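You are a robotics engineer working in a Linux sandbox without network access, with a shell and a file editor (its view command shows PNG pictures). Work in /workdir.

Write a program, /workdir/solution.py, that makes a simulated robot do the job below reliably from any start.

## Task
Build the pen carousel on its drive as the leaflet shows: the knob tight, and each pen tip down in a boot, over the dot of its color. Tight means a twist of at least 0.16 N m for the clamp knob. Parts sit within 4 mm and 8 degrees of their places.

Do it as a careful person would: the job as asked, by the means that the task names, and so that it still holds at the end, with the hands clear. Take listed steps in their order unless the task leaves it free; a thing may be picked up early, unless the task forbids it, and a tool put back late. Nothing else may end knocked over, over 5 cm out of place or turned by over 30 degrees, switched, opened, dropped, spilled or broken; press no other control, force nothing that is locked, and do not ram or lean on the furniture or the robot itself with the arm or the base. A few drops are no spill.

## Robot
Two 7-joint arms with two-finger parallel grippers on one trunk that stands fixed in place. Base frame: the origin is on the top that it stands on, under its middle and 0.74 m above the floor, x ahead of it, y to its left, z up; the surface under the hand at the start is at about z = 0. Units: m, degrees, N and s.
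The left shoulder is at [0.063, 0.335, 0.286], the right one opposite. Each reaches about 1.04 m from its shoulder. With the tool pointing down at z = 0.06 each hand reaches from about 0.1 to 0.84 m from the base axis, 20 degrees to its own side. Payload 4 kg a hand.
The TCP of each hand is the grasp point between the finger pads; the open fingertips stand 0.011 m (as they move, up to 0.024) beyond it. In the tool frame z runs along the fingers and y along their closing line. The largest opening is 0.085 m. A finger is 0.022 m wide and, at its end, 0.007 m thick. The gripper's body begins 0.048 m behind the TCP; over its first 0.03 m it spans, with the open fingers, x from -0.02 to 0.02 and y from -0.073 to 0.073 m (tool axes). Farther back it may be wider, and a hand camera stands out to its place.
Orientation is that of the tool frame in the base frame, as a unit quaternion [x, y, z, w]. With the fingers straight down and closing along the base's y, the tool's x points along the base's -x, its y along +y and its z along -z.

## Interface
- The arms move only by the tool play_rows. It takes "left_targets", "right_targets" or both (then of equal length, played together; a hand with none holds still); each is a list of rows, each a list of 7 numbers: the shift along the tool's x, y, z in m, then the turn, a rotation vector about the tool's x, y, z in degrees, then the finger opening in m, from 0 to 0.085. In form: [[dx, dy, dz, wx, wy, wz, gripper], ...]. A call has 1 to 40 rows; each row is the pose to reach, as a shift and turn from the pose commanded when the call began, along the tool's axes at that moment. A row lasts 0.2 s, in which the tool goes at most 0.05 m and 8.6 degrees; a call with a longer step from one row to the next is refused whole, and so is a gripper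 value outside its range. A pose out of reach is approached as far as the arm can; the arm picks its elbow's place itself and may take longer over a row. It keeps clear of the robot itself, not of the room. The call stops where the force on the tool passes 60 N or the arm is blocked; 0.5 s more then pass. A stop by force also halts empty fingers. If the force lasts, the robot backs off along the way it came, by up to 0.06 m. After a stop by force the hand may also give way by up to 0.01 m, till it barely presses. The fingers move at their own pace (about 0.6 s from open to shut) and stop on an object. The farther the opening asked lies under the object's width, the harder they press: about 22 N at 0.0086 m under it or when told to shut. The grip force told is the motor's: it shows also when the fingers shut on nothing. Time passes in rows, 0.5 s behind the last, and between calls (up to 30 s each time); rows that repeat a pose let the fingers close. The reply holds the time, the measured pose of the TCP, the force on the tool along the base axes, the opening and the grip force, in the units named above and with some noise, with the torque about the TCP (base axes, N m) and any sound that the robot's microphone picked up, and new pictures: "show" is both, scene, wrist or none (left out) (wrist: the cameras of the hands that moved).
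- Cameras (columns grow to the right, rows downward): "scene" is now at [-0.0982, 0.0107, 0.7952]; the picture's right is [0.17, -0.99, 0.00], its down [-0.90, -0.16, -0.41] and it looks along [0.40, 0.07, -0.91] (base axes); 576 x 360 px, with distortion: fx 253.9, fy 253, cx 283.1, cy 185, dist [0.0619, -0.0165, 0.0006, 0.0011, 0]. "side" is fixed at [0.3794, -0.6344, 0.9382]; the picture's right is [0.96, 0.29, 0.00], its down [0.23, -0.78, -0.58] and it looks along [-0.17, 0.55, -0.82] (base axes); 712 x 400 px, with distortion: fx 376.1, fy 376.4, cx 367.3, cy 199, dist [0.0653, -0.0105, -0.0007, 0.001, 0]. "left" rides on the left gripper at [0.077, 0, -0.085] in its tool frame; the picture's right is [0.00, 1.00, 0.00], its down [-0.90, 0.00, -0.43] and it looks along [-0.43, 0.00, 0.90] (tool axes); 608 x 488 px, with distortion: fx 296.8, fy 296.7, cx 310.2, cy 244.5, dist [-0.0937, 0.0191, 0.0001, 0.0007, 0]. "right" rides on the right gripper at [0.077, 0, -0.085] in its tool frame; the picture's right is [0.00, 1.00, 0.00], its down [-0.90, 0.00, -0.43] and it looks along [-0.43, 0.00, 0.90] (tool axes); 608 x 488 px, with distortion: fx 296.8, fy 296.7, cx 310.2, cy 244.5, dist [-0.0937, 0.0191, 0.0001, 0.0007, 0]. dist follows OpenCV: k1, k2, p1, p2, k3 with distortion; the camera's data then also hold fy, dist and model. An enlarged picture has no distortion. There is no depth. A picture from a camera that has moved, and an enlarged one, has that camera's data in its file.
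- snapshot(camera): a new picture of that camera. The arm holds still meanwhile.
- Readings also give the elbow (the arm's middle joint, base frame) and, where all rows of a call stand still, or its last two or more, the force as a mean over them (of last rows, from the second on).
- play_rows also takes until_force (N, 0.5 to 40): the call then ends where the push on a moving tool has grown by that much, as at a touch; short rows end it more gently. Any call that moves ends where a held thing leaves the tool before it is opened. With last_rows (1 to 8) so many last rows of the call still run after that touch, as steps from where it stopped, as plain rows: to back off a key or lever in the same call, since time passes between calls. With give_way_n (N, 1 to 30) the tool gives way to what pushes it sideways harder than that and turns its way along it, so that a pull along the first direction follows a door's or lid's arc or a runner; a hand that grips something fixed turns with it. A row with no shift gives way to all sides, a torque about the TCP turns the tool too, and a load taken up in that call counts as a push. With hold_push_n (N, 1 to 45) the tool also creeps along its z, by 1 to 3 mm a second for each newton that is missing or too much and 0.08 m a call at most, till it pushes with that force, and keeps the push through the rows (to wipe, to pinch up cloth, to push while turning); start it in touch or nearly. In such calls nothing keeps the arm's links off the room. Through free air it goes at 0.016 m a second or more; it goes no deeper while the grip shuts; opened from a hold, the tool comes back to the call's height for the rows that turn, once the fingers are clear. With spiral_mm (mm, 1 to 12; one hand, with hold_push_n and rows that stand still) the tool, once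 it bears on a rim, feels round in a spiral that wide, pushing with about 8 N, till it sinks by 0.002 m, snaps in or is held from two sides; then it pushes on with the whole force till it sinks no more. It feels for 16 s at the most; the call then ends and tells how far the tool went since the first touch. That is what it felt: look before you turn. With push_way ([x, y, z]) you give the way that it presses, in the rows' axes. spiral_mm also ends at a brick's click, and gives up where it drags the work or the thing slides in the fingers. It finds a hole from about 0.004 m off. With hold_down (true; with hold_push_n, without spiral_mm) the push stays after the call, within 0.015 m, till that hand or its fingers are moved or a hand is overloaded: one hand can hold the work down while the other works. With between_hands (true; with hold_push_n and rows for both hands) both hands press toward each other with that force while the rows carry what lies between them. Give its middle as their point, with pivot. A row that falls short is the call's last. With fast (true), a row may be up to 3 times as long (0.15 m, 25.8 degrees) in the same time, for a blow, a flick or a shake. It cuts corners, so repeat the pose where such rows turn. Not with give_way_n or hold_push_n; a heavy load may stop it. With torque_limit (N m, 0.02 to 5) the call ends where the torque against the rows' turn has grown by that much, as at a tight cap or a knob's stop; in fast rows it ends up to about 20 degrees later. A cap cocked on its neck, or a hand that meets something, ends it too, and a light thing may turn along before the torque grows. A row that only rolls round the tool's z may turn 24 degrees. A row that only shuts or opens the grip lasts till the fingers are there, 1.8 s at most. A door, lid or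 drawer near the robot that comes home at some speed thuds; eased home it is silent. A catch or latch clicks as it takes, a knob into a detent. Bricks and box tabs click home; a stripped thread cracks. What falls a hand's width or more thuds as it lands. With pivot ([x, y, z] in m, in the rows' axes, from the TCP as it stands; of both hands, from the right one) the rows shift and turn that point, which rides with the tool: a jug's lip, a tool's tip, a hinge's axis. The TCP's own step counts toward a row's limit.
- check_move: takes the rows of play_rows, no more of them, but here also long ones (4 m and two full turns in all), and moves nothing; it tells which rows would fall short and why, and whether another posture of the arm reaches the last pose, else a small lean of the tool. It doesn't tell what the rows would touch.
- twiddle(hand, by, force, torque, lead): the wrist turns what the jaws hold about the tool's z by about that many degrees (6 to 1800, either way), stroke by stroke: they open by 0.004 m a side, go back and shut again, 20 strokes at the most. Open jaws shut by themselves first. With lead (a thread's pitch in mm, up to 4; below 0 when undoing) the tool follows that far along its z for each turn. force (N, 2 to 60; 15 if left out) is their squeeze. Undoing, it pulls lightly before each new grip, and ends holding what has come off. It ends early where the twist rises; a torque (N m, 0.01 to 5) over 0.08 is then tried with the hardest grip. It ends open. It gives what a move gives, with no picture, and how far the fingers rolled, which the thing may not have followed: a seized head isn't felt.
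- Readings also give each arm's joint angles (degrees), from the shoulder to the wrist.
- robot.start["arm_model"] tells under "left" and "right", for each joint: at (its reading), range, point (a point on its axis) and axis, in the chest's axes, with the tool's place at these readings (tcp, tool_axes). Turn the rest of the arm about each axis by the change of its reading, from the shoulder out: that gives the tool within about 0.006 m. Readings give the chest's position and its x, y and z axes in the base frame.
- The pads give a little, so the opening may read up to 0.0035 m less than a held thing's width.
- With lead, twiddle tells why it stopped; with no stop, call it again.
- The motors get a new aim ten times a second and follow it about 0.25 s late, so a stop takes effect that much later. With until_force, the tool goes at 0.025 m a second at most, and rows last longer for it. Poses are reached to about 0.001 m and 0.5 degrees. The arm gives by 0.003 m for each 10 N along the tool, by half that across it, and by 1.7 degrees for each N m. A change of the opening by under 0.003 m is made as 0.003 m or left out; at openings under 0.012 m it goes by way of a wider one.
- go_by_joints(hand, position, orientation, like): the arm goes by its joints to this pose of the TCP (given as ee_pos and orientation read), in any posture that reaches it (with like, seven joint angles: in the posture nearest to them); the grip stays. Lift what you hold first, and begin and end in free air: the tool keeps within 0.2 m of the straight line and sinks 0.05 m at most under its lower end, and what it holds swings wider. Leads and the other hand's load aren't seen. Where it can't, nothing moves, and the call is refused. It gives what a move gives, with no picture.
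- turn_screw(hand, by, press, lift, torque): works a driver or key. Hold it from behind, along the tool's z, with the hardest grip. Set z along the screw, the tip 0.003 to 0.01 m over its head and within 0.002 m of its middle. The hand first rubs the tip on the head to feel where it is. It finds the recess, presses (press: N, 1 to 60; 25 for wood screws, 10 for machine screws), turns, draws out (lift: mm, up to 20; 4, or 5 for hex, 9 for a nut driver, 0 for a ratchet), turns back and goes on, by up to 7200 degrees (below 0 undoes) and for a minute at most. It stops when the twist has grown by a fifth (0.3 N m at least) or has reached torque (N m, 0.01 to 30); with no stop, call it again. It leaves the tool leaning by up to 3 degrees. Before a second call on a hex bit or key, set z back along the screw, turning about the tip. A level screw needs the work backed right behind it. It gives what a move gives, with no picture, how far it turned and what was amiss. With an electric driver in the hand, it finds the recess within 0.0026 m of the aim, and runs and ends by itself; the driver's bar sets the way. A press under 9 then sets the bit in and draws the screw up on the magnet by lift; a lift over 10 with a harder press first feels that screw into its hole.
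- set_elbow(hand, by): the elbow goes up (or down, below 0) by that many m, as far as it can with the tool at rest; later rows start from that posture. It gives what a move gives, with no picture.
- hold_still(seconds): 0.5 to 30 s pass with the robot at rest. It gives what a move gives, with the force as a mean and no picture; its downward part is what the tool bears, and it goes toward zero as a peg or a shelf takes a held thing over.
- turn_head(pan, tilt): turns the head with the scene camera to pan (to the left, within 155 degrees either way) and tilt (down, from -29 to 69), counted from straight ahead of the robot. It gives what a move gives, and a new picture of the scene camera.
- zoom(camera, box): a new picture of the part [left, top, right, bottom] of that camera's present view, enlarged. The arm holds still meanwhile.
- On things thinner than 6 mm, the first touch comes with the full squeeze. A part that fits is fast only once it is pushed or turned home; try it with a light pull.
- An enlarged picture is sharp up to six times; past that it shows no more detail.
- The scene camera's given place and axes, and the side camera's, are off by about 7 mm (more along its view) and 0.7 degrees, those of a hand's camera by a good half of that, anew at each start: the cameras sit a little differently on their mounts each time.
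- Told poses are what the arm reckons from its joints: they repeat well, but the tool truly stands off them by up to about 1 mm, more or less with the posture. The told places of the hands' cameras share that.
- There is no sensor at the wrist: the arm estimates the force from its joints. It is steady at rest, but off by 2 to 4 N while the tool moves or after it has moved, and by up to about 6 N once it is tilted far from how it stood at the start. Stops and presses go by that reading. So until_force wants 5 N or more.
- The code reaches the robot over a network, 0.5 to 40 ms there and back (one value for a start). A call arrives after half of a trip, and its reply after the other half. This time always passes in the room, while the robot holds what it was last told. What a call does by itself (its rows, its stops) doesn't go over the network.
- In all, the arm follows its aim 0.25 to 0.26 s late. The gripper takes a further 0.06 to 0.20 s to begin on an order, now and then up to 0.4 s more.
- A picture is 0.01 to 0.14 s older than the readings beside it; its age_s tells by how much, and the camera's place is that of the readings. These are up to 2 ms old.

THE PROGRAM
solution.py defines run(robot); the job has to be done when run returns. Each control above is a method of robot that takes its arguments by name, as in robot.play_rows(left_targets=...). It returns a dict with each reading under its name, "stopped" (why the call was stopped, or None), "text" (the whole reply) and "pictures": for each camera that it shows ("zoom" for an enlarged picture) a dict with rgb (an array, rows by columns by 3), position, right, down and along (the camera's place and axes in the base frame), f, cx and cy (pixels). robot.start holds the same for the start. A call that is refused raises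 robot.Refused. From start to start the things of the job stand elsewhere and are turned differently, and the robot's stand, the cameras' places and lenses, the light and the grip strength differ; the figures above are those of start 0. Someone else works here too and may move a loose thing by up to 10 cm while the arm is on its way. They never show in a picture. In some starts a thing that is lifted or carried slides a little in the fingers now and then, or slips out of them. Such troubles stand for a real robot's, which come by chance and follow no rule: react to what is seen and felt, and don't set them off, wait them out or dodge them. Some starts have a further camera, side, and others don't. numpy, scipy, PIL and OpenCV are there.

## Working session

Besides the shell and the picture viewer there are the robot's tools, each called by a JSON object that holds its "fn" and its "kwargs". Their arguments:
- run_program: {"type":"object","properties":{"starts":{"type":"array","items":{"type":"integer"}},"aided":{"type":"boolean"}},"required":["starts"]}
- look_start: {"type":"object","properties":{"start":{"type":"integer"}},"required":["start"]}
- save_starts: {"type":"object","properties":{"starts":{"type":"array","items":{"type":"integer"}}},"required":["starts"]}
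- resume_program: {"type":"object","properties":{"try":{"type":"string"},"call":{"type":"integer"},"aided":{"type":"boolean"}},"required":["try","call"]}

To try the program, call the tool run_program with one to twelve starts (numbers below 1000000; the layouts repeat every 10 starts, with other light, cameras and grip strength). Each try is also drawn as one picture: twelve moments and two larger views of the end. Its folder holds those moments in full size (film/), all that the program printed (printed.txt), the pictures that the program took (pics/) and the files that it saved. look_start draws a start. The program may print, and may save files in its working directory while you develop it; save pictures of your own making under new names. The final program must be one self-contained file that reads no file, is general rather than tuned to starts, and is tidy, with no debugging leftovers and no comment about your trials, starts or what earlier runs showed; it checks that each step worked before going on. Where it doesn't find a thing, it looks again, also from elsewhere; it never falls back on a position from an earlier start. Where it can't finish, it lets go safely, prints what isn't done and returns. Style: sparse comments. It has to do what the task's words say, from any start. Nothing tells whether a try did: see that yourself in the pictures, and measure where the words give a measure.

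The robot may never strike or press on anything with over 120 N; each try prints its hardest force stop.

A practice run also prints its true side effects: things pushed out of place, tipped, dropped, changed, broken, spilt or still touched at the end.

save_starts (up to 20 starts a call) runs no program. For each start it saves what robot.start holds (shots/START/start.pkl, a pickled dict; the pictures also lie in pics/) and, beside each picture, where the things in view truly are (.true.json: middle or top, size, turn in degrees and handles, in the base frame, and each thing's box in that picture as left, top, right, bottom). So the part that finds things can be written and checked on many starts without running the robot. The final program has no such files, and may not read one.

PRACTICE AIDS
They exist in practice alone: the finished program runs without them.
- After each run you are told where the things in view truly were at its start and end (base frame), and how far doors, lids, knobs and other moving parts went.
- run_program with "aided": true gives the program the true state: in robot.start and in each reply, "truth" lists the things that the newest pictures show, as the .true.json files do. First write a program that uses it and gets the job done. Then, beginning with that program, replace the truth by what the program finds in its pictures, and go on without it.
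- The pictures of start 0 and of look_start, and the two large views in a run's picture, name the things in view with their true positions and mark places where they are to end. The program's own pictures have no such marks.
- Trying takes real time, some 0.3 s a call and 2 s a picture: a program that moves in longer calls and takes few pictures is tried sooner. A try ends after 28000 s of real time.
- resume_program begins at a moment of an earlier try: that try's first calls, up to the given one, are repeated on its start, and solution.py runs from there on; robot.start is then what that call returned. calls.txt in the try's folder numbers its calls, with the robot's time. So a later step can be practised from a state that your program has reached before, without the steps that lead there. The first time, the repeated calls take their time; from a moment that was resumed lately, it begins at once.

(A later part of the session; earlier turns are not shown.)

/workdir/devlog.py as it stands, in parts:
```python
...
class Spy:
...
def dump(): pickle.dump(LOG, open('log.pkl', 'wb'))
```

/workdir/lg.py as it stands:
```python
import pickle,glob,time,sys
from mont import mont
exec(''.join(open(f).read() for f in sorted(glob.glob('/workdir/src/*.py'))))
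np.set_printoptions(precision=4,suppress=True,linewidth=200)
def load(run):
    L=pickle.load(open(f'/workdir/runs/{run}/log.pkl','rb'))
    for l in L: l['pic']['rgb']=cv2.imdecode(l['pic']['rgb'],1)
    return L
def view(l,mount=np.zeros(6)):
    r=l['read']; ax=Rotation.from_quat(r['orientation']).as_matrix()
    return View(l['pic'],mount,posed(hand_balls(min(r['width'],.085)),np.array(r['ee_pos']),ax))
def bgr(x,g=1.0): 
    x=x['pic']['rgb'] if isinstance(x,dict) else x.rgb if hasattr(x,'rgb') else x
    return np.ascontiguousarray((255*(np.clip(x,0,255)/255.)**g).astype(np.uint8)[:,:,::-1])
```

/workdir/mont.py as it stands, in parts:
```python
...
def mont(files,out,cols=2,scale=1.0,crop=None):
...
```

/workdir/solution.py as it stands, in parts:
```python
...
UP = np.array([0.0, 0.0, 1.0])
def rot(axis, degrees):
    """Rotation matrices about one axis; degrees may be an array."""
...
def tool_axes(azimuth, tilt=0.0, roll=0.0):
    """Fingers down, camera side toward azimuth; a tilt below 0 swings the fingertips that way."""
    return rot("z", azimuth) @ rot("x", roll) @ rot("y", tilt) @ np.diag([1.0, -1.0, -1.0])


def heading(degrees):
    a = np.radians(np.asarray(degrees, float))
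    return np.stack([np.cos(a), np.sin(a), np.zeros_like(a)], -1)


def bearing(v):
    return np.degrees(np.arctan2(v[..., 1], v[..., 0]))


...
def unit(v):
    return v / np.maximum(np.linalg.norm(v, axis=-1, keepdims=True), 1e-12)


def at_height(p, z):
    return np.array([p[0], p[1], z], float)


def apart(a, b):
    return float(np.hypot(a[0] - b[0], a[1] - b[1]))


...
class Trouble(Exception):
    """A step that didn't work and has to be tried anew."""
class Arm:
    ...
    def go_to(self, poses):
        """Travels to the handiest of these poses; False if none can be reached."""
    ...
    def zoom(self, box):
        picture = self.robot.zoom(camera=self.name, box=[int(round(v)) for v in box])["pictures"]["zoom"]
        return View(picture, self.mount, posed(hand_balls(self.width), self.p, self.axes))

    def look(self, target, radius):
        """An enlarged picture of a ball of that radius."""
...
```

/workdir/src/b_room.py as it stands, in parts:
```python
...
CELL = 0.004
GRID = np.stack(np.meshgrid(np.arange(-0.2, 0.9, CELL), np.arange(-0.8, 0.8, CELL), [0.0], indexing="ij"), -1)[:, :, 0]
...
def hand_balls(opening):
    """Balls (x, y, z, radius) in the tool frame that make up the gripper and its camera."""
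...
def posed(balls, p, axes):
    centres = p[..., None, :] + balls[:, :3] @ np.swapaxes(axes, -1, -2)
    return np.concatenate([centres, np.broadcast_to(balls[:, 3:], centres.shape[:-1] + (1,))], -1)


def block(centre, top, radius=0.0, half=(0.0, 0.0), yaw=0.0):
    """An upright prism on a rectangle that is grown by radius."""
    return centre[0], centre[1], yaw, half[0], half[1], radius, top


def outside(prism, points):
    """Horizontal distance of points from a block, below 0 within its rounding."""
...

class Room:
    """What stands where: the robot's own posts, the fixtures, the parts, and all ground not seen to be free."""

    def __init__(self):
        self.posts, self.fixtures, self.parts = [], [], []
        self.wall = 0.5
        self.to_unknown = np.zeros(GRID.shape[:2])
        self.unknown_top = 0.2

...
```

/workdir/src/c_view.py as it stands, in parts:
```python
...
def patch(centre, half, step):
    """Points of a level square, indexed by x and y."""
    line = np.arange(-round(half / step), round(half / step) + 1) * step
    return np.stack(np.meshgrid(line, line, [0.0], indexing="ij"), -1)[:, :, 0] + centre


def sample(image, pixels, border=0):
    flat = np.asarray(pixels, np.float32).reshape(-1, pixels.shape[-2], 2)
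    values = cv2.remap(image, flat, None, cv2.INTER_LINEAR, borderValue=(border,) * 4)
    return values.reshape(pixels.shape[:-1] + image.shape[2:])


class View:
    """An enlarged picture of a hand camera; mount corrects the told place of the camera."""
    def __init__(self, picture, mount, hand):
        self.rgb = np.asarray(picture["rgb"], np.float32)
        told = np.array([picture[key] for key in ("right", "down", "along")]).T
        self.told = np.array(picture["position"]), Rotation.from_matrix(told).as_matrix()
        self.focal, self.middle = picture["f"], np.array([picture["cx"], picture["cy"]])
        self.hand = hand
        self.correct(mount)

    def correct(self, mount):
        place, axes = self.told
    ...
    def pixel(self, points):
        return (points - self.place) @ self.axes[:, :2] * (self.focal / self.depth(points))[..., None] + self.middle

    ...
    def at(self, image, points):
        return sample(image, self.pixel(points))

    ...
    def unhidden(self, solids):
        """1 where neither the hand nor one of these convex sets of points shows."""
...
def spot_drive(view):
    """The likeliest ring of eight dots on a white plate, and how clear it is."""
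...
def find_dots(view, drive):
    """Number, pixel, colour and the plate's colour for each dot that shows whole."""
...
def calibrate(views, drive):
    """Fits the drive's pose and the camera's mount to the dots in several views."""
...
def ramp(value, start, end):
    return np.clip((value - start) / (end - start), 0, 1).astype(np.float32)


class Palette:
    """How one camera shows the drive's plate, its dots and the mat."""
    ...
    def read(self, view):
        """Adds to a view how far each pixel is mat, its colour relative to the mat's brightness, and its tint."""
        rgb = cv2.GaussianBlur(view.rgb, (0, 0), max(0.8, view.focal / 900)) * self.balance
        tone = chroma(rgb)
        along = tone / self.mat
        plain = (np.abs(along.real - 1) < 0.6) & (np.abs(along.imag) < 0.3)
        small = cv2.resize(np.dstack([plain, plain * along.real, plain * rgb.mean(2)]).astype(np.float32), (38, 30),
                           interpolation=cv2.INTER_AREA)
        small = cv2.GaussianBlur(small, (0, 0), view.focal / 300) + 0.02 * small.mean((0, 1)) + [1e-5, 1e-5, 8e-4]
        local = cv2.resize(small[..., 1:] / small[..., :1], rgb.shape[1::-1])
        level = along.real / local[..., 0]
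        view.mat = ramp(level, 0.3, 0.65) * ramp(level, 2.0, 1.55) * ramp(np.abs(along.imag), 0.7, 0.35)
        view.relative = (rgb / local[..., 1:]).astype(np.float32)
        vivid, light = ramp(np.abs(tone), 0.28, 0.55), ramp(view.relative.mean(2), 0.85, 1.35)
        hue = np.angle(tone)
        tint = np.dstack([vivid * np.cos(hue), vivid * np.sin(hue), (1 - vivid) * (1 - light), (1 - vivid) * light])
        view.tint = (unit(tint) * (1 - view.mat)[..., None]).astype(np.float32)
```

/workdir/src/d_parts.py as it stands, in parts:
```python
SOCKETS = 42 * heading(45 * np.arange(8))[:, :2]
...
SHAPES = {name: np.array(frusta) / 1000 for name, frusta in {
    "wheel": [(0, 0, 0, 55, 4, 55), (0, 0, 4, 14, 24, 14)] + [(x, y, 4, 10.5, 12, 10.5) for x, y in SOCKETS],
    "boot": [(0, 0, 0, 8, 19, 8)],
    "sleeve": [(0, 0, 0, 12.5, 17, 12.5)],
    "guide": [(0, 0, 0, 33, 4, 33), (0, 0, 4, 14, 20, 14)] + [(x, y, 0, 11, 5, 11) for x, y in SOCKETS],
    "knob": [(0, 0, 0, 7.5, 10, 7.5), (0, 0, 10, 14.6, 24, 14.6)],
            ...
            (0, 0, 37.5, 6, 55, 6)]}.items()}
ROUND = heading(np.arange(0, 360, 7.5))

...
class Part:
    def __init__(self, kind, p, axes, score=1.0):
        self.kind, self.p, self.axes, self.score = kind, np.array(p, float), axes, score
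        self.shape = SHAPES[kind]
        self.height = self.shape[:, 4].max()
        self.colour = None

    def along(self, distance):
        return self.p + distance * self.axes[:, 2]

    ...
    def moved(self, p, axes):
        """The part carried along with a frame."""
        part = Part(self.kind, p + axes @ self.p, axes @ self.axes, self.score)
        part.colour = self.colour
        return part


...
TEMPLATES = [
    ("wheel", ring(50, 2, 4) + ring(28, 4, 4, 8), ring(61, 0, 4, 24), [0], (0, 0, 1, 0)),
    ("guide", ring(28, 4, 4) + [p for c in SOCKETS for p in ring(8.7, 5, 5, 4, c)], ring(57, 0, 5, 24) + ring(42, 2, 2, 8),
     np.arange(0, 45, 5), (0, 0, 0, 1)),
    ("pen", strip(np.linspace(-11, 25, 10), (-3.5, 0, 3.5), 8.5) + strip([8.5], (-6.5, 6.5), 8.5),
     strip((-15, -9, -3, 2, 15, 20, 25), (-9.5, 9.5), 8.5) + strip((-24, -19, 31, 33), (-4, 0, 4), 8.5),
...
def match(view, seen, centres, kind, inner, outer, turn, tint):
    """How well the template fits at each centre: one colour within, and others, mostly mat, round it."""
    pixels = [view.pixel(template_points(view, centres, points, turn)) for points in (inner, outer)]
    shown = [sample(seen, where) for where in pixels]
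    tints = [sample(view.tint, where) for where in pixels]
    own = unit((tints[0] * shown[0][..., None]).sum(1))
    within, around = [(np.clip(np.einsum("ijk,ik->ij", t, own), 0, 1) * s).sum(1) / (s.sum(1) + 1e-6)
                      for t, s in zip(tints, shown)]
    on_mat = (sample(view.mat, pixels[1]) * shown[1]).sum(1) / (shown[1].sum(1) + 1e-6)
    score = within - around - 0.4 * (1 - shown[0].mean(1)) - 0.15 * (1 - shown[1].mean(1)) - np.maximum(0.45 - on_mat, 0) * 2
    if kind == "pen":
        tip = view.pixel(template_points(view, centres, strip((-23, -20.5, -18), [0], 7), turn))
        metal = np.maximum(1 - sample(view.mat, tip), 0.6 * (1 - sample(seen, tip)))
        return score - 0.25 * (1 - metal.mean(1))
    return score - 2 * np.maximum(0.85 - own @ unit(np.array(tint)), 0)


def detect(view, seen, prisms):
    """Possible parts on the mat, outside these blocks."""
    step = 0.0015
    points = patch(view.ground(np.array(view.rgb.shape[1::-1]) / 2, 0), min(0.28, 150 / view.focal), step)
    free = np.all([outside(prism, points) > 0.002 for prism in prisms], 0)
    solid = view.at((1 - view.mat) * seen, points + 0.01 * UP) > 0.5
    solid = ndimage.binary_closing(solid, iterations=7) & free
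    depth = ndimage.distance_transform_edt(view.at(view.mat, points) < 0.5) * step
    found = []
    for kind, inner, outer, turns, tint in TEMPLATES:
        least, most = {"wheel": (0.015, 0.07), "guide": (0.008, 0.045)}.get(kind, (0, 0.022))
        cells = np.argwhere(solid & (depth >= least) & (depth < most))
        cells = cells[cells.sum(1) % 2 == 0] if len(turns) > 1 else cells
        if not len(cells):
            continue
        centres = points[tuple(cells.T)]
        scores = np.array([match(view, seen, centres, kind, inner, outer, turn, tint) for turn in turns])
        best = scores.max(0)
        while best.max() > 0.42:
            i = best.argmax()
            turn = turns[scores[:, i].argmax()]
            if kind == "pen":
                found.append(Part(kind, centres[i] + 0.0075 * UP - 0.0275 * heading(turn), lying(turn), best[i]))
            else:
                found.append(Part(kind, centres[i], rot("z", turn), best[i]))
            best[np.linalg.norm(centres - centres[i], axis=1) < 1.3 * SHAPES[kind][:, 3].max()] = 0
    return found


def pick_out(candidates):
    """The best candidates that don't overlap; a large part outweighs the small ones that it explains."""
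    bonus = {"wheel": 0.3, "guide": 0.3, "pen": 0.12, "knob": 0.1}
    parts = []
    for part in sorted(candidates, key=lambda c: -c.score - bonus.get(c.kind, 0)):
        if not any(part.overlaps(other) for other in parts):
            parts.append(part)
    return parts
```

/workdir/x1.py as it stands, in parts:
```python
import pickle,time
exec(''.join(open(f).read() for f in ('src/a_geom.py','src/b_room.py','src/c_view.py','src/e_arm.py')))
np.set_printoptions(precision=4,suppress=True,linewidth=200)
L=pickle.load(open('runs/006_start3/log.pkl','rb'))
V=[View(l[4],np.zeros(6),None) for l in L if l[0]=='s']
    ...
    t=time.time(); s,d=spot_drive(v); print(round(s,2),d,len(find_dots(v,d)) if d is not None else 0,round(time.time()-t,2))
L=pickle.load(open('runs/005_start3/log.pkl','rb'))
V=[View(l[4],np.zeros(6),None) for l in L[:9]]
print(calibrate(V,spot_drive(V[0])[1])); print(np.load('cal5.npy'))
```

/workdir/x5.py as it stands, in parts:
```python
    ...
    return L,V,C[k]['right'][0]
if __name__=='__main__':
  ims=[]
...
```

View /workdir/v/a.png

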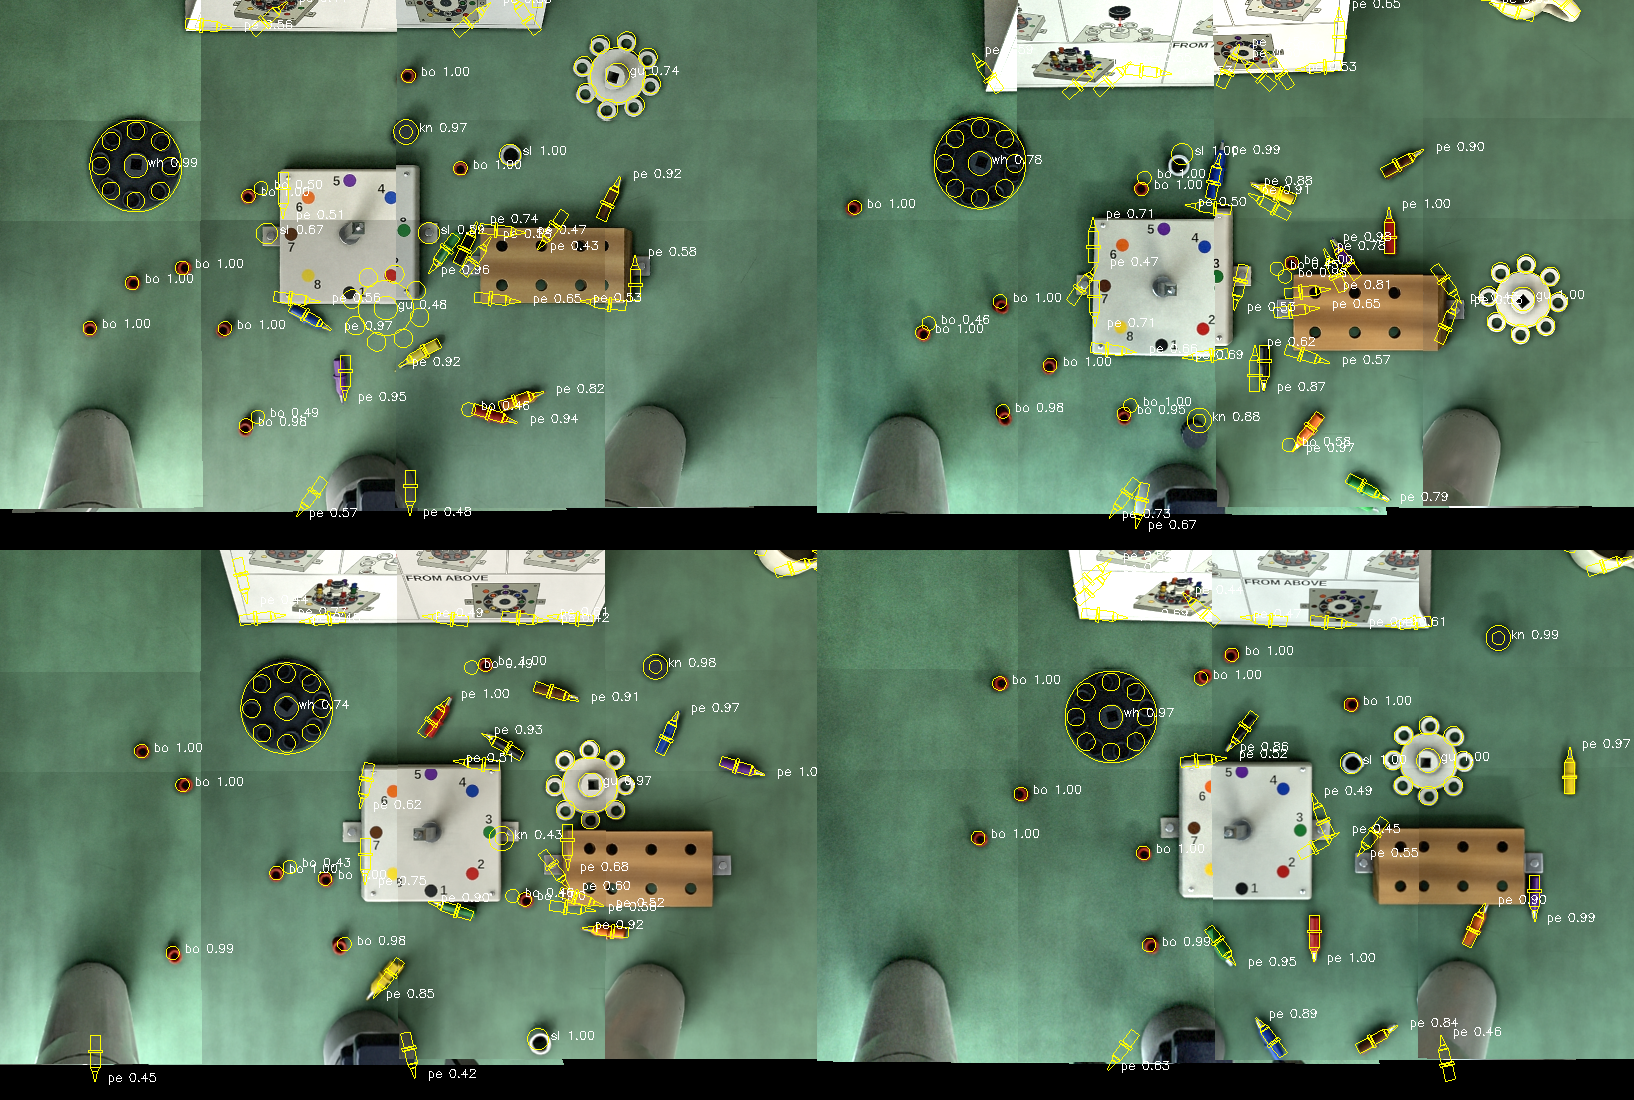

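```bash
cd /workdir && python3 - <<'EOF'
s=open('src/c_view.py').read()
s=s.replace('''        vivid, light = ramp(np.abs(tone), 0.28, 0.55), ramp(view.relative.mean(2), 0.85, 1.35)
''','''        vivid, light = ramp(np.abs(tone + 0.05 - 0.13j), 0.33, 0.6), ramp(view.relative.mean(2), 0.85, 1.35)
''')
s=s.replace('''        view.tint = (unit''','''        view.wood = ramp(np.cos(hue + 0.85), 0.7, 0.85) * ramp(np.abs(tone), 0.15, 0.25)
        view.tint = (unit''')
open('src/c_view.py','w').write(s)
s=open('src/b_room.py').read()
s=s.replace('''class Room:''','''def rim(prism, z):
    x, y, yaw, length, width, radius, _ = prism
    corners = np.array([[i * length, j * width, 0] for i in (-1, 1) for j in (-1, 1)])
    return [x, y, z] + (corners[:, None] + radius * heading(np.arange(0, 360, 30))).reshape(-1, 3) @ rot("z", yaw).T


class Room:''')
open('src/b_room.py','w').write(s)
s=open('src/d_parts.py').read()
s=s.replace("[0], (0, 0, 1, 0)),","[0], (-0.1, 0.4, 1, 0)),").replace("np.maximum(0.85 - own","np.maximum(0.8 - own").replace("best.max() > 0.42","best.max() > 0.55")
s=s.replace('''ROUND = heading(''','''# Further sharp rims (x, y, height, radius) in mm.
RIMS = {"boot": [(0, 0, 17.5, 5)], "sleeve": [(0, 0, 17, 8.9)], "guide": [(x, y, 5, 7.3) for x, y in SOCKETS]}
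ROUND = heading(''')
s=s.replace('''def pick_out(''','''def edges(view, part):
    """Points and directions of the part's edges that it doesn't hide itself."""
    eye = part.axes.T @ (view.place - part.p)
    points, ways, owners = [], [], []

    def add(places, directions, owner):
        points.append(places)
        ways.append(np.broadcast_to(directions, places.shape))
        owners.extend([owner] * len(places))

    def add_rim(x, y, z, radius, owner):
        angles = np.linspace(0, 360, int(min(radius, 0.03) * 4000) + 4, endpoint=False)
        add([x, y, z] + radius * heading(angles), heading(angles + 90), owner)

    for i, (x, y, low, r, high, s) in enumerate(part.shape):
        add_rim(x, y, low, r, i)
        add_rim(x, y, high, s, i)
        toward = eye - [x, y, low]
        spread = math.degrees(math.acos(np.clip((r + (s - r) / (high - low) * toward[2]) / math.hypot(*toward[:2]), -1, 1)))
        for way in heading(bearing(toward) + np.array([-spread, spread])) if spread > 45 else []:
            a, b = [x, y, low] + r * way, [x, y, high] + s * way
            add(np.linspace(a, b, int((high - low) / 0.0012) + 2)[1:-1], unit(b - a), i)
    for x, y, z, radius in np.reshape(RIMS.get(part.kind, []), (-1, 4)) / 1000 if eye[2] > abs(eye[0]) + abs(eye[1]) else []:
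        add_rim(x, y, z, radius, -1)
    for angle in (0, 90, 180, 270) if len(part.shape) > 8 else []:
        side = heading(angle + 90)
        add(part.height * UP + 0.00615 * heading(angle) + np.linspace(-0.005, 0.005, 9)[:, None] * side, side, -1)
    points, ways, owners = np.vstack(points), np.vstack(ways), np.array(owners)
    rays = points[:, None] + unit(eye - points)[:, None] * np.array([0, 0.5, 1, 2, 4, 7, 11, 16, 22, 30])[:, None] / 1000
    hidden = np.zeros(len(points), bool)
    for i, (x, y, low, r, high, s) in enumerate(part.shape):
        z = rays[..., 2]
        radius = r + (s - r) * np.clip((z - low) / (high - low), 0, 1)
        depth = np.minimum(radius - np.hypot(rays[..., 0] - x, rays[..., 1] - y), np.minimum(z - low, high - z))
        hidden |= (owners >= 0) & ((depth > 0.0001).any(1) | ((depth[:, 0] > -0.0001) & (owners != i)))
    return part.place(points[~hidden]), ways[~hidden] @ part.axes.T


def edge_profiles(view, seen, points, ways, reach):
    """The points that show, their normals in the picture, and the edge strength at steps along these."""
    pixels = view.pixel(points)
    tangents = unit(view.pixel(points + 1e-4 * ways) - pixels)
    shown = sample(seen, pixels[None])[0] > 0.99
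    points, pixels, tangents = points[shown], pixels[shown], tangents[shown]
    normals = tangents[:, ::-1] * [1, -1]
    steps = np.linspace(-1, 1, 33) * reach
    if len(points) < 12:
        return points, normals, steps, None
    lines = pixels[:, None] + normals[:, None] * steps[:, None]
    slope = sum(sample(view.soft, lines + (normals + k * tangents)[:, None])
                - sample(view.soft, lines + (k * tangents - normals)[:, None]) for k in (-1.5, 0, 1.5))
    return points, normals, steps, np.linalg.norm(slope, axis=-1) / (3 * view.grain) * (sample(seen, lines) > 0.99)


def fit_edges(view, seen, model, shifts, turns, pivot, reaches=(0.004, 0.002, 0.001, 0.0007)):
    """The shift and turn that lay a model's edges on those of the picture, and the share of them that agree."""
    p, axes, support = np.zeros(3), np.eye(3), 0.0
    scale = view.focal / view.depth(pivot)
    for reach in reaches:
        reach = max(reach * scale, 3)
        points, normals, steps, strength = edge_profiles(view, seen, *model(p, axes), reach)
        if strength is None:
            return p, axes, 0.0
        centre = p + axes @ pivot
        motions = [np.broadcast_to(v, points.shape) for v in shifts] + [np.cross(w, points - centre) for w in turns]
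        slopes = np.array([((view.pixel(points + 1e-4 * m) - view.pixel(points)) * normals).sum(1) for m in motions]).T / 1e-4
        peaks = (strength >= ndimage.maximum_filter1d(strength, 3, axis=1)) * strength ** 2 / (strength ** 2 + 16)
        peaks[:, [0, -1]] = 0
        x = np.zeros(len(motions))
        for width in reach * np.array([0.7, 0.5, 0.35, 0.25, 0.2, 0.2]):
            weights = peaks * np.exp(-0.5 * ((steps - (slopes @ x)[:, None]) / max(width, 0.8)) ** 2)
            weights /= weights.sum(1, keepdims=True) + 0.1
            stiff = np.diag([0.01] * len(shifts) + [2e-5] * len(turns)) * scale ** 2
            x = np.linalg.solve(slopes.T * weights.sum(1) @ slopes + stiff, slopes.T @ weights @ steps)
        turn = Rotation.from_rotvec(x[len(shifts):] @ np.reshape(turns, (-1, 3))).as_matrix()
        p, axes = centre + x[:len(shifts)] @ np.array(shifts) + turn @ (p - centre), turn @ axes
        near = np.abs(steps - (slopes @ x)[:, None]) < max(0.0005 * scale, 1.1)
        support = float((peaks * near).max(1).mean())
    return p, axes, support


def fit_part(view, seen, part, shifts, turns, pivot, **options):
    p, axes, support = fit_edges(view, seen, lambda *pose: edges(view, part.moved(*pose)), shifts, turns, pivot, **options)
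    part = part.moved(p, axes)
    part.support = support
    return part


def turned_to_fit(view, seen, part):
    """A wheel or guide turned so that its sockets and its square hole lie on those in the picture."""
    def strength(angle):
        points, ways = edges(view, Part(part.kind, part.p, part.axes @ rot("z", angle)))
        off_axis = np.abs(np.linalg.norm(np.cross(points - part.p, part.axes[:, 2]), axis=1) - 0.042) < 0.0112
        profiles = edge_profiles(view, seen, points[off_axis], ways[off_axis], 1.5)[3]
        return 0 if profiles is None else np.minimum(profiles.max(1), 6).mean()

    angle = max(np.arange(0, 45, 1.5), key=strength)
    round_hole = [part.place(part.height * UP + 0.0072 * heading(angle + a + np.arange(0, 360, 90))) for a in (0, 45)]
    flats, corners = [view.at(view.rgb, points[None]).mean() for points in round_hole]
    return Part(part.kind, part.p, part.axes @ rot("z", angle + 45 * (flats < corners)), part.score)


def refine(view, seen, part):
    """A part that rests on something level, fitted to its edges."""
    level = np.eye(3)[:2]
    if not part.upright:
        tips = [unit(np.cross(UP, part.axes[:, 2]))] if part.kind == "pen" else []
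        return fit_part(view, seen, part, level, [UP] + tips, part.along(part.height * 0.655))
    if len(part.shape) < 8:
        return fit_part(view, seen, part, level, [], part.middle)
    part = turned_to_fit(view, seen, fit_part(view, seen, part, level, [], part.middle, reaches=(0.004, 0.002)))
    return fit_part(view, seen, part, level, [UP], part.middle, reaches=(0.002, 0.001, 0.0007))


def body_colour(view, seen, pen):
    points = pen.along(np.linspace(0.019, 0.052, 24)[:, None])[:, None] + np.outer([-0.003, 0, 0.003], pen.axes[:, 1])
    shown = view.at(seen, points) > 0.99
    return np.median(view.at(view.relative, points)[shown], 0) if shown.any() else np.ones(3)


def pick_out(''')
s=s.replace("centres[i] + 0.0075 * UP","centres[i] + 0.0085 * UP")
s=s.replace('''        self.colour = None
''','''        self.colour, self.support = None, 0.0
''')
open('src/d_parts.py','w').write(s)
s=open('src/c_view.py').read()
s=s.replace('''        self.hand = hand
''','''        self.hand = hand
        self.soft = cv2.GaussianBlur(np.sqrt(self.rgb + 6), (0, 0), 1.0)
        self.grain = max(float(np.median(np.linalg.norm(self.soft[2:] - self.soft[:-2], axis=-1))), 0.04)
''')
open('src/c_view.py','w').write(s)
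EOF
cat > src/f_survey.py <<'EOF'


RACK_TOP, RACK_HALF = 0.034, (0.0897, 0.0422)


def find_rack(views):
    """The wooden rack as a block, or None."""
    points = GRID + RACK_TOP * UP
    shown = sum(view.at(np.ones_like(view.wood), points) for view in views)
    wood = (sum(view.at(view.wood, points) for view in views) / np.maximum(shown, 1)).astype(np.float32)
    offsets, best = patch(0, 0.12, CELL), (0.5, None)
    for yaw in range(0, 180, 5):
        beyond = outside(block((0, 0), 0, 0, RACK_HALF, yaw), offsets)
        inner, outer = beyond <= 0, (beyond > 0.004) & (beyond < 0.02)
        score = cv2.filter2D(wood, -1, (inner / inner.sum() - 2 * outer / outer.sum()).astype(np.float32))
        if score.max() > best[0]:
            best = score.max(), (points[np.unravel_index(score.argmax(), score.shape)], rot("z", yaw))
    if best[1] is None:
        return None
    centre, frame = best[1]
    corners = np.array([[1, 1, 0], [-1, 1, 0], [-1, -1, 0], [1, -1, 0], [1, 1, 0]]) * [*RACK_HALF, 0] @ frame.T + centre
    border = np.vstack([np.linspace(a, b, 42)[1:-1] for a, b in zip(corners, corners[1:])])
    ways = np.repeat(unit(np.diff(corners, axis=0)), 40, 0)
    view = min(views, key=lambda v: np.abs(v.pixel(border) - np.array(v.rgb.shape[1::-1]) / 2).max() + 1000 * apart(v.place, centre))
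    p, axes, _ = fit_edges(view, view.unhidden([]), lambda p, axes: (p + border @ axes.T, ways @ axes.T), np.eye(3)[:2], [UP],
                           centre, (0.006, 0.004, 0.002))
    return block(p + axes @ centre, RACK_TOP, 0, RACK_HALF, bearing((axes @ frame)[:, 0]))


class Lookout:
    """Keeps the room's account up to date from the hands' cameras."""

    def __init__(self, robot):
        self.robot, self.room = robot, Room()
        self.arms = left, right = [Arm(robot, name, self.room) for name in ("left", "right")]
        left.other, right.other = right, left
        self.room.posts = [block(arm.shoulder, 0.33, 0.048) for arm in self.arms] + [block((0, 0), 0.9, 0.05)]
        self.drive = None

    def park(self, arm):
        place = np.array([0.36, 0.33 if arm.side > 0 else -0.45, 0.4])
        if np.linalg.norm(arm.p - place) > 0.01 and not arm.go_to([(place, tool_axes(0))]):
            raise Trouble("the %s arm can't get out of the way" % arm.name)

    def sweep(self, arm, shift=0.0):
        """Pictures of the arm's half of the table."""
        views = []
        for turn, y in enumerate((0.32, 0.08) if arm.side > 0 else (-0.42, -0.15)):
            for x, tilt in ((0.43, 0), (0.29, 0), (0.17, 10))[::1 - 2 * turn]:
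                if arm.go_to([(np.array([x + shift + ahead, y - shift * arm.side, 0.34]), tool_axes(0, tilt)) for ahead in (0,)]):
                    views.append(arm.zoom([124, 0, 484, 290]))
        return views

    def learn_drive(self, arm, views):
        """Finds the drive as this arm reckons it, with its camera's mount and colours."""
        score, rough = max((spot_drive(view) for view in views), key=lambda spot: spot[0])
        if score < 0.35 and self.drive is None:
            raise Trouble("the drive isn't in sight")
        rough = rough if score >= 0.35 else self.drive
        self.room.to_unknown = np.maximum(self.room.to_unknown, 0.21 - np.linalg.norm(GRID[..., :2] - rough[:2], axis=-1))
        self.room.fixtures.append(block(rough, 0.105, 0.02))
        close = []
        for spin, z in ((-100, 0.16), (0, 0.19), (100, 0.17)):
            frames = [tool_axes(bearing(rough[:3] - arm.shoulder) + (spin + more) * arm.side) for more in (-10, 10)]
            if arm.go_to([(at_height(rough, z) - 0.03 * axes[:, 0], axes) for axes in frames]):
                close.append(arm.look(rough[:3], 0.1))
        self.room.fixtures.pop()
        arm.drive, arm.mount, count, error = calibrate(views + close, rough)
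        dots = [dot for view in views + close for dot in find_dots(view, arm.drive)]
        if count < 3 or error > 0.6 or len({dot[0] for dot in dots}) < 8:
            raise Trouble("the drive's dots don't show well")
        print("cal", arm.name, arm.drive, arm.mount, count, round(error, 2))  # DEV
        arm.palette = Palette(views, dots)
        for view in views:
            arm.palette.read(view)
        self.drive = arm.drive
EOF
cat > t2.py <<'EOF'
def run(robot):
    robot = Spy(robot); job = Lookout(robot)
    try:
        for arm in job.arms: job.park(arm)
        for arm in job.arms[::-1]:
            job.learn_drive(arm, job.sweep(arm)); job.park(arm)
    finally: dump()
EOF
cat src/*.py devlog.py t2.py > solution.py
cat > x6.py <<'EOF'
from lg import *
def draw(v,parts,g=.7):
    im=bgr(v,g)
    for p in parts:
        for u in v.pixel(edges(v,p)[0]): cv2.circle(im,tuple((u*16).astype(int).tolist()),16,(255,0,255),-1,cv2.LINE_AA,4)
        cv2.putText(im,'%s %.2f %.2f'%(p.kind[:2],p.score,p.support),tuple(v.pixel(p.p).astype(int).tolist()),0,.7,(255,255,0),2)
    return im
if __name__=='__main__':
    L=pickle.load(open('runs/005_start3/log.pkl','rb')); M=pickle.load(open('runs/009_start3/log.pkl','rb')); N=pickle.load(open('runs/006_start3/log.pkl','rb'))
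    x=np.load('cal5.npy'); mk=lambda l:View(l[4],x[5:11]*(l[1]=='right'),posed(hand_balls(.04),l[2],l[3]))
    S=[mk(l) for l in N[:6]]; pal=Palette(S,[d for v in S for d in find_dots(v,np.r_[x[:3],0])])
    ims=[]
    for l in [L[i] for i in (12,15,16,17,18,19)]+[N[14]]+[M[i] for i in (0,1,4,5)]:
        v=mk(l); pal.read(v); seen=v.unhidden([]); t=time.time()
        P=[refine(v,seen,p) for p in pick_out(detect(v,seen,[block((0,0),1,.05)]))]
        print(l[0],round(time.time()-t,1),[(p.kind,p.middle,round(float(bearing(p.axes[:,0 if p.upright else 2])),1),round(math.degrees(math.asin(min(1,p.axes[2,2]))),1)) for p in P][:2])
        ims.append(draw(v,P))
    mont(ims,'v/a.png',4,.7)
EOF
python3 x6.py
```

```text
guide 0.5 [('guide', array([ 0.4754, -0.3442,  0.01  ]), 74.9, 90.0)]
ypen 0.0 [('pen', array([ 0.439 , -0.1132,  0.0098]), -86.6, -8.8)]
knob 0.0 [('knob', array([0.4734, 0.032 , 0.012 ]), 0.0, 90.0)]
knob 0.0 [('knob', array([0.4735, 0.0316, 0.012 ]), 0.0, 90.0)]
boot 0.0 [('boot', array([0.1775, 0.0227, 0.0095]), 0.0, 90.0)]
rack 1.0 [('pen', array([ 0.2096, -0.4175,  0.0082]), 2.7, 2.3), ('sleeve', array([ 0.1706, -0.3388,  0.0085]), 0.0, 90.0)]
wheel 0.3 []
pre 0.3 [('pen', array([0.3909, 0.2404, 0.0077]), -150.0, 5.5), ('pen', array([0.3673, 0.1776, 0.0095]), -60.6, -6.8)]
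pre 0.0 [('boot', array([0.199 , 0.1522, 0.0095]), 0.0, 90.0)]
pre 0.4 [('guide', array([ 0.4666, -0.3318,  0.01  ]), 46.2, 90.0)]
pen 0.1 [('pen', array([ 0.4387, -0.1286,  0.009 ]), 87.8, -3.2)]
```

View /workdir/v/a.png

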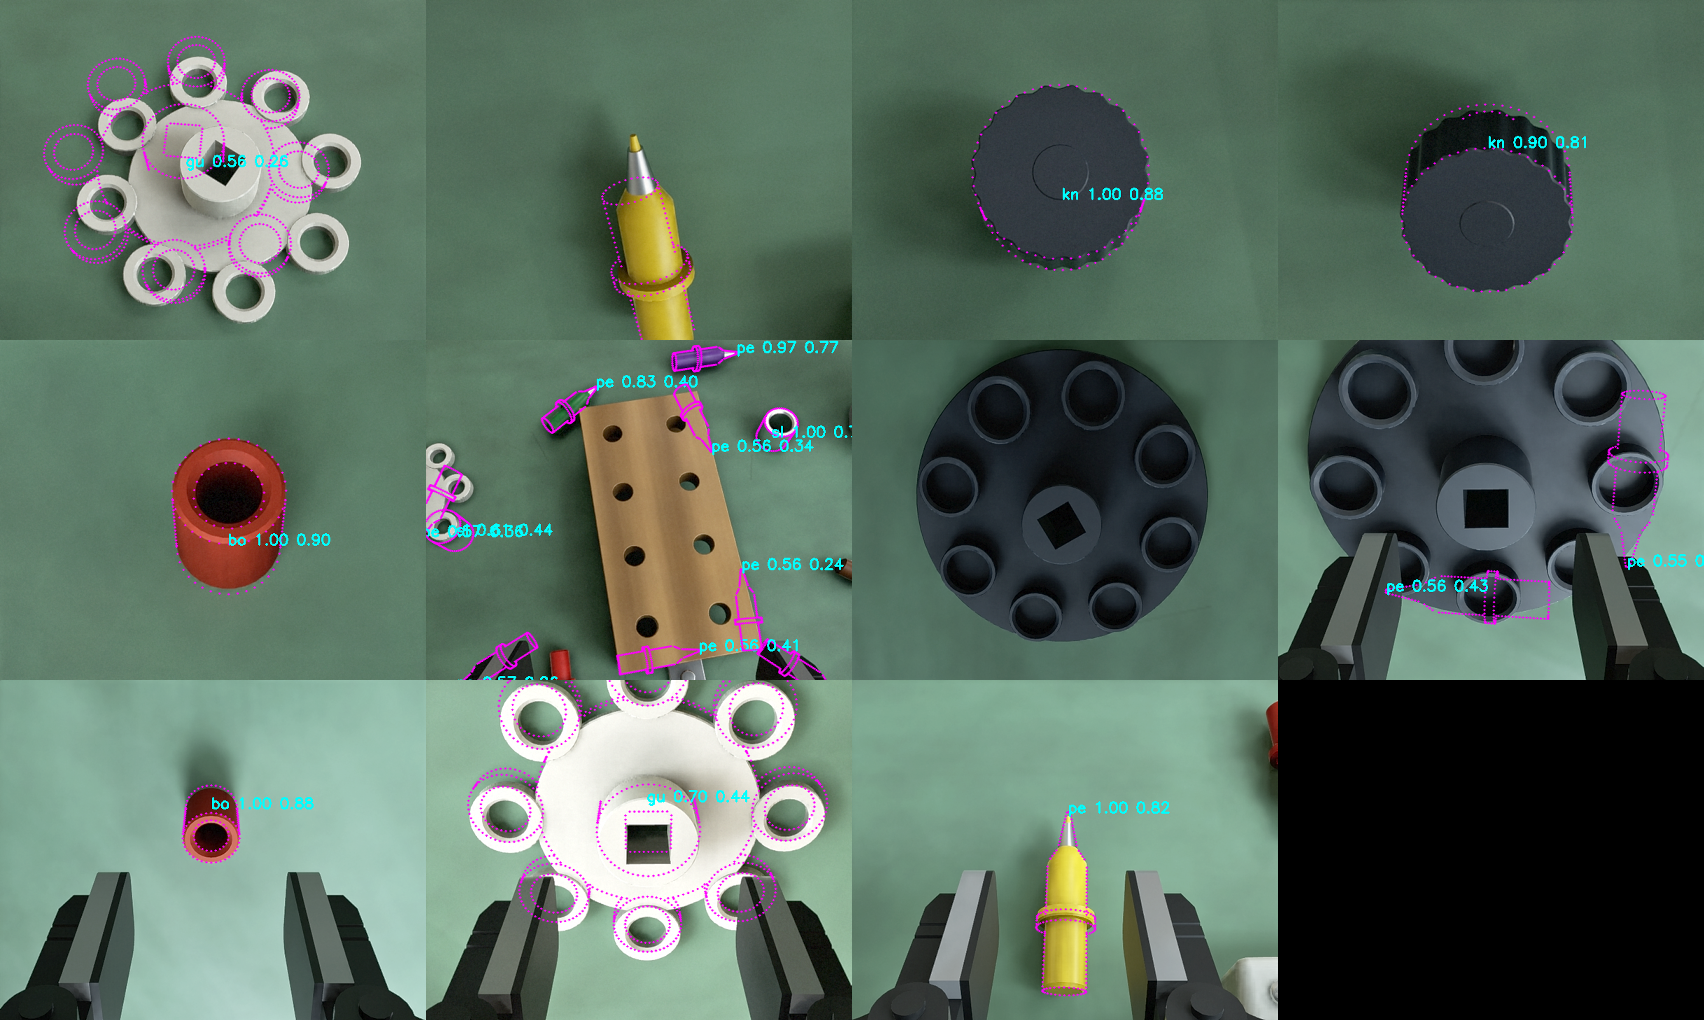

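```bash
cd /workdir && python3 - <<'EOF'
s=open('src/d_parts.py').read()
a=s.index('    solid = view.at((1 - view.mat) * seen'); b=s.index('        if not len(cells):')
s=s[:a]+'''    solid = view.at((1 - view.mat) * seen, points + 0.008 * UP)
    bulk = ndimage.uniform_filter(solid, 31)
    near = ndimage.binary_closing(solid > 0.5, iterations=7) & (bulk < 0.85)
    lattice = np.indices(solid.shape)
    found = []
    for kind, inner, outer, turns, tint in TEMPLATES:
        if len(SHAPES[kind]) > 8:
            cells = np.argwhere(free & (bulk > 0.75) & (ndimage.uniform_filter(solid, 85) < 0.85) & (lattice % 2 == 0).all(0))
        else:
            cells = np.argwhere(free & near & ((lattice.sum(0) % 2 == 0) | (len(turns) == 1)))
'''+s[b:]
open('src/d_parts.py','w').write(s)
EOF
python3 x6.py | cut -c1-150;  cat src/*.py devlog.py t2.py > solution.py
```

```text
guide 0.5 [('guide', array([ 0.4643, -0.3338,  0.01  ]), 46.2, 90.0)]
ypen 0.0 [('pen', array([ 0.439 , -0.1132,  0.0098]), -86.6, -8.8)]
knob 0.0 [('knob', array([0.4734, 0.032 , 0.012 ]), 0.0, 90.0)]
knob 0.0 [('knob', array([0.4735, 0.0316, 0.012 ]), 0.0, 90.0)]
boot 0.0 [('boot', array([0.1775, 0.0227, 0.0095]), 0.0, 90.0)]
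rack 0.7 [('pen', array([ 0.2096, -0.4175,  0.0082]), 2.7, 2.3), ('sleeve', array([ 0.1706, -0.3388,  0.0085]), 0.0, 90.0)]
wheel 0.4 [('wheel', array([0.405 , 0.2001, 0.012 ]), 30.5, 90.0)]
pre 0.4 [('wheel', array([0.4043, 0.2009, 0.012 ]), 72.6, 90.0)]
pre 0.0 [('boot', array([0.199 , 0.1522, 0.0095]), 0.0, 90.0)]
pre 0.4 [('guide', array([ 0.4639, -0.3345,  0.01  ]), 46.2, 90.0)]
pen 0.1 [('pen', array([ 0.4387, -0.1286,  0.009 ]), 87.8, -3.2)]
```

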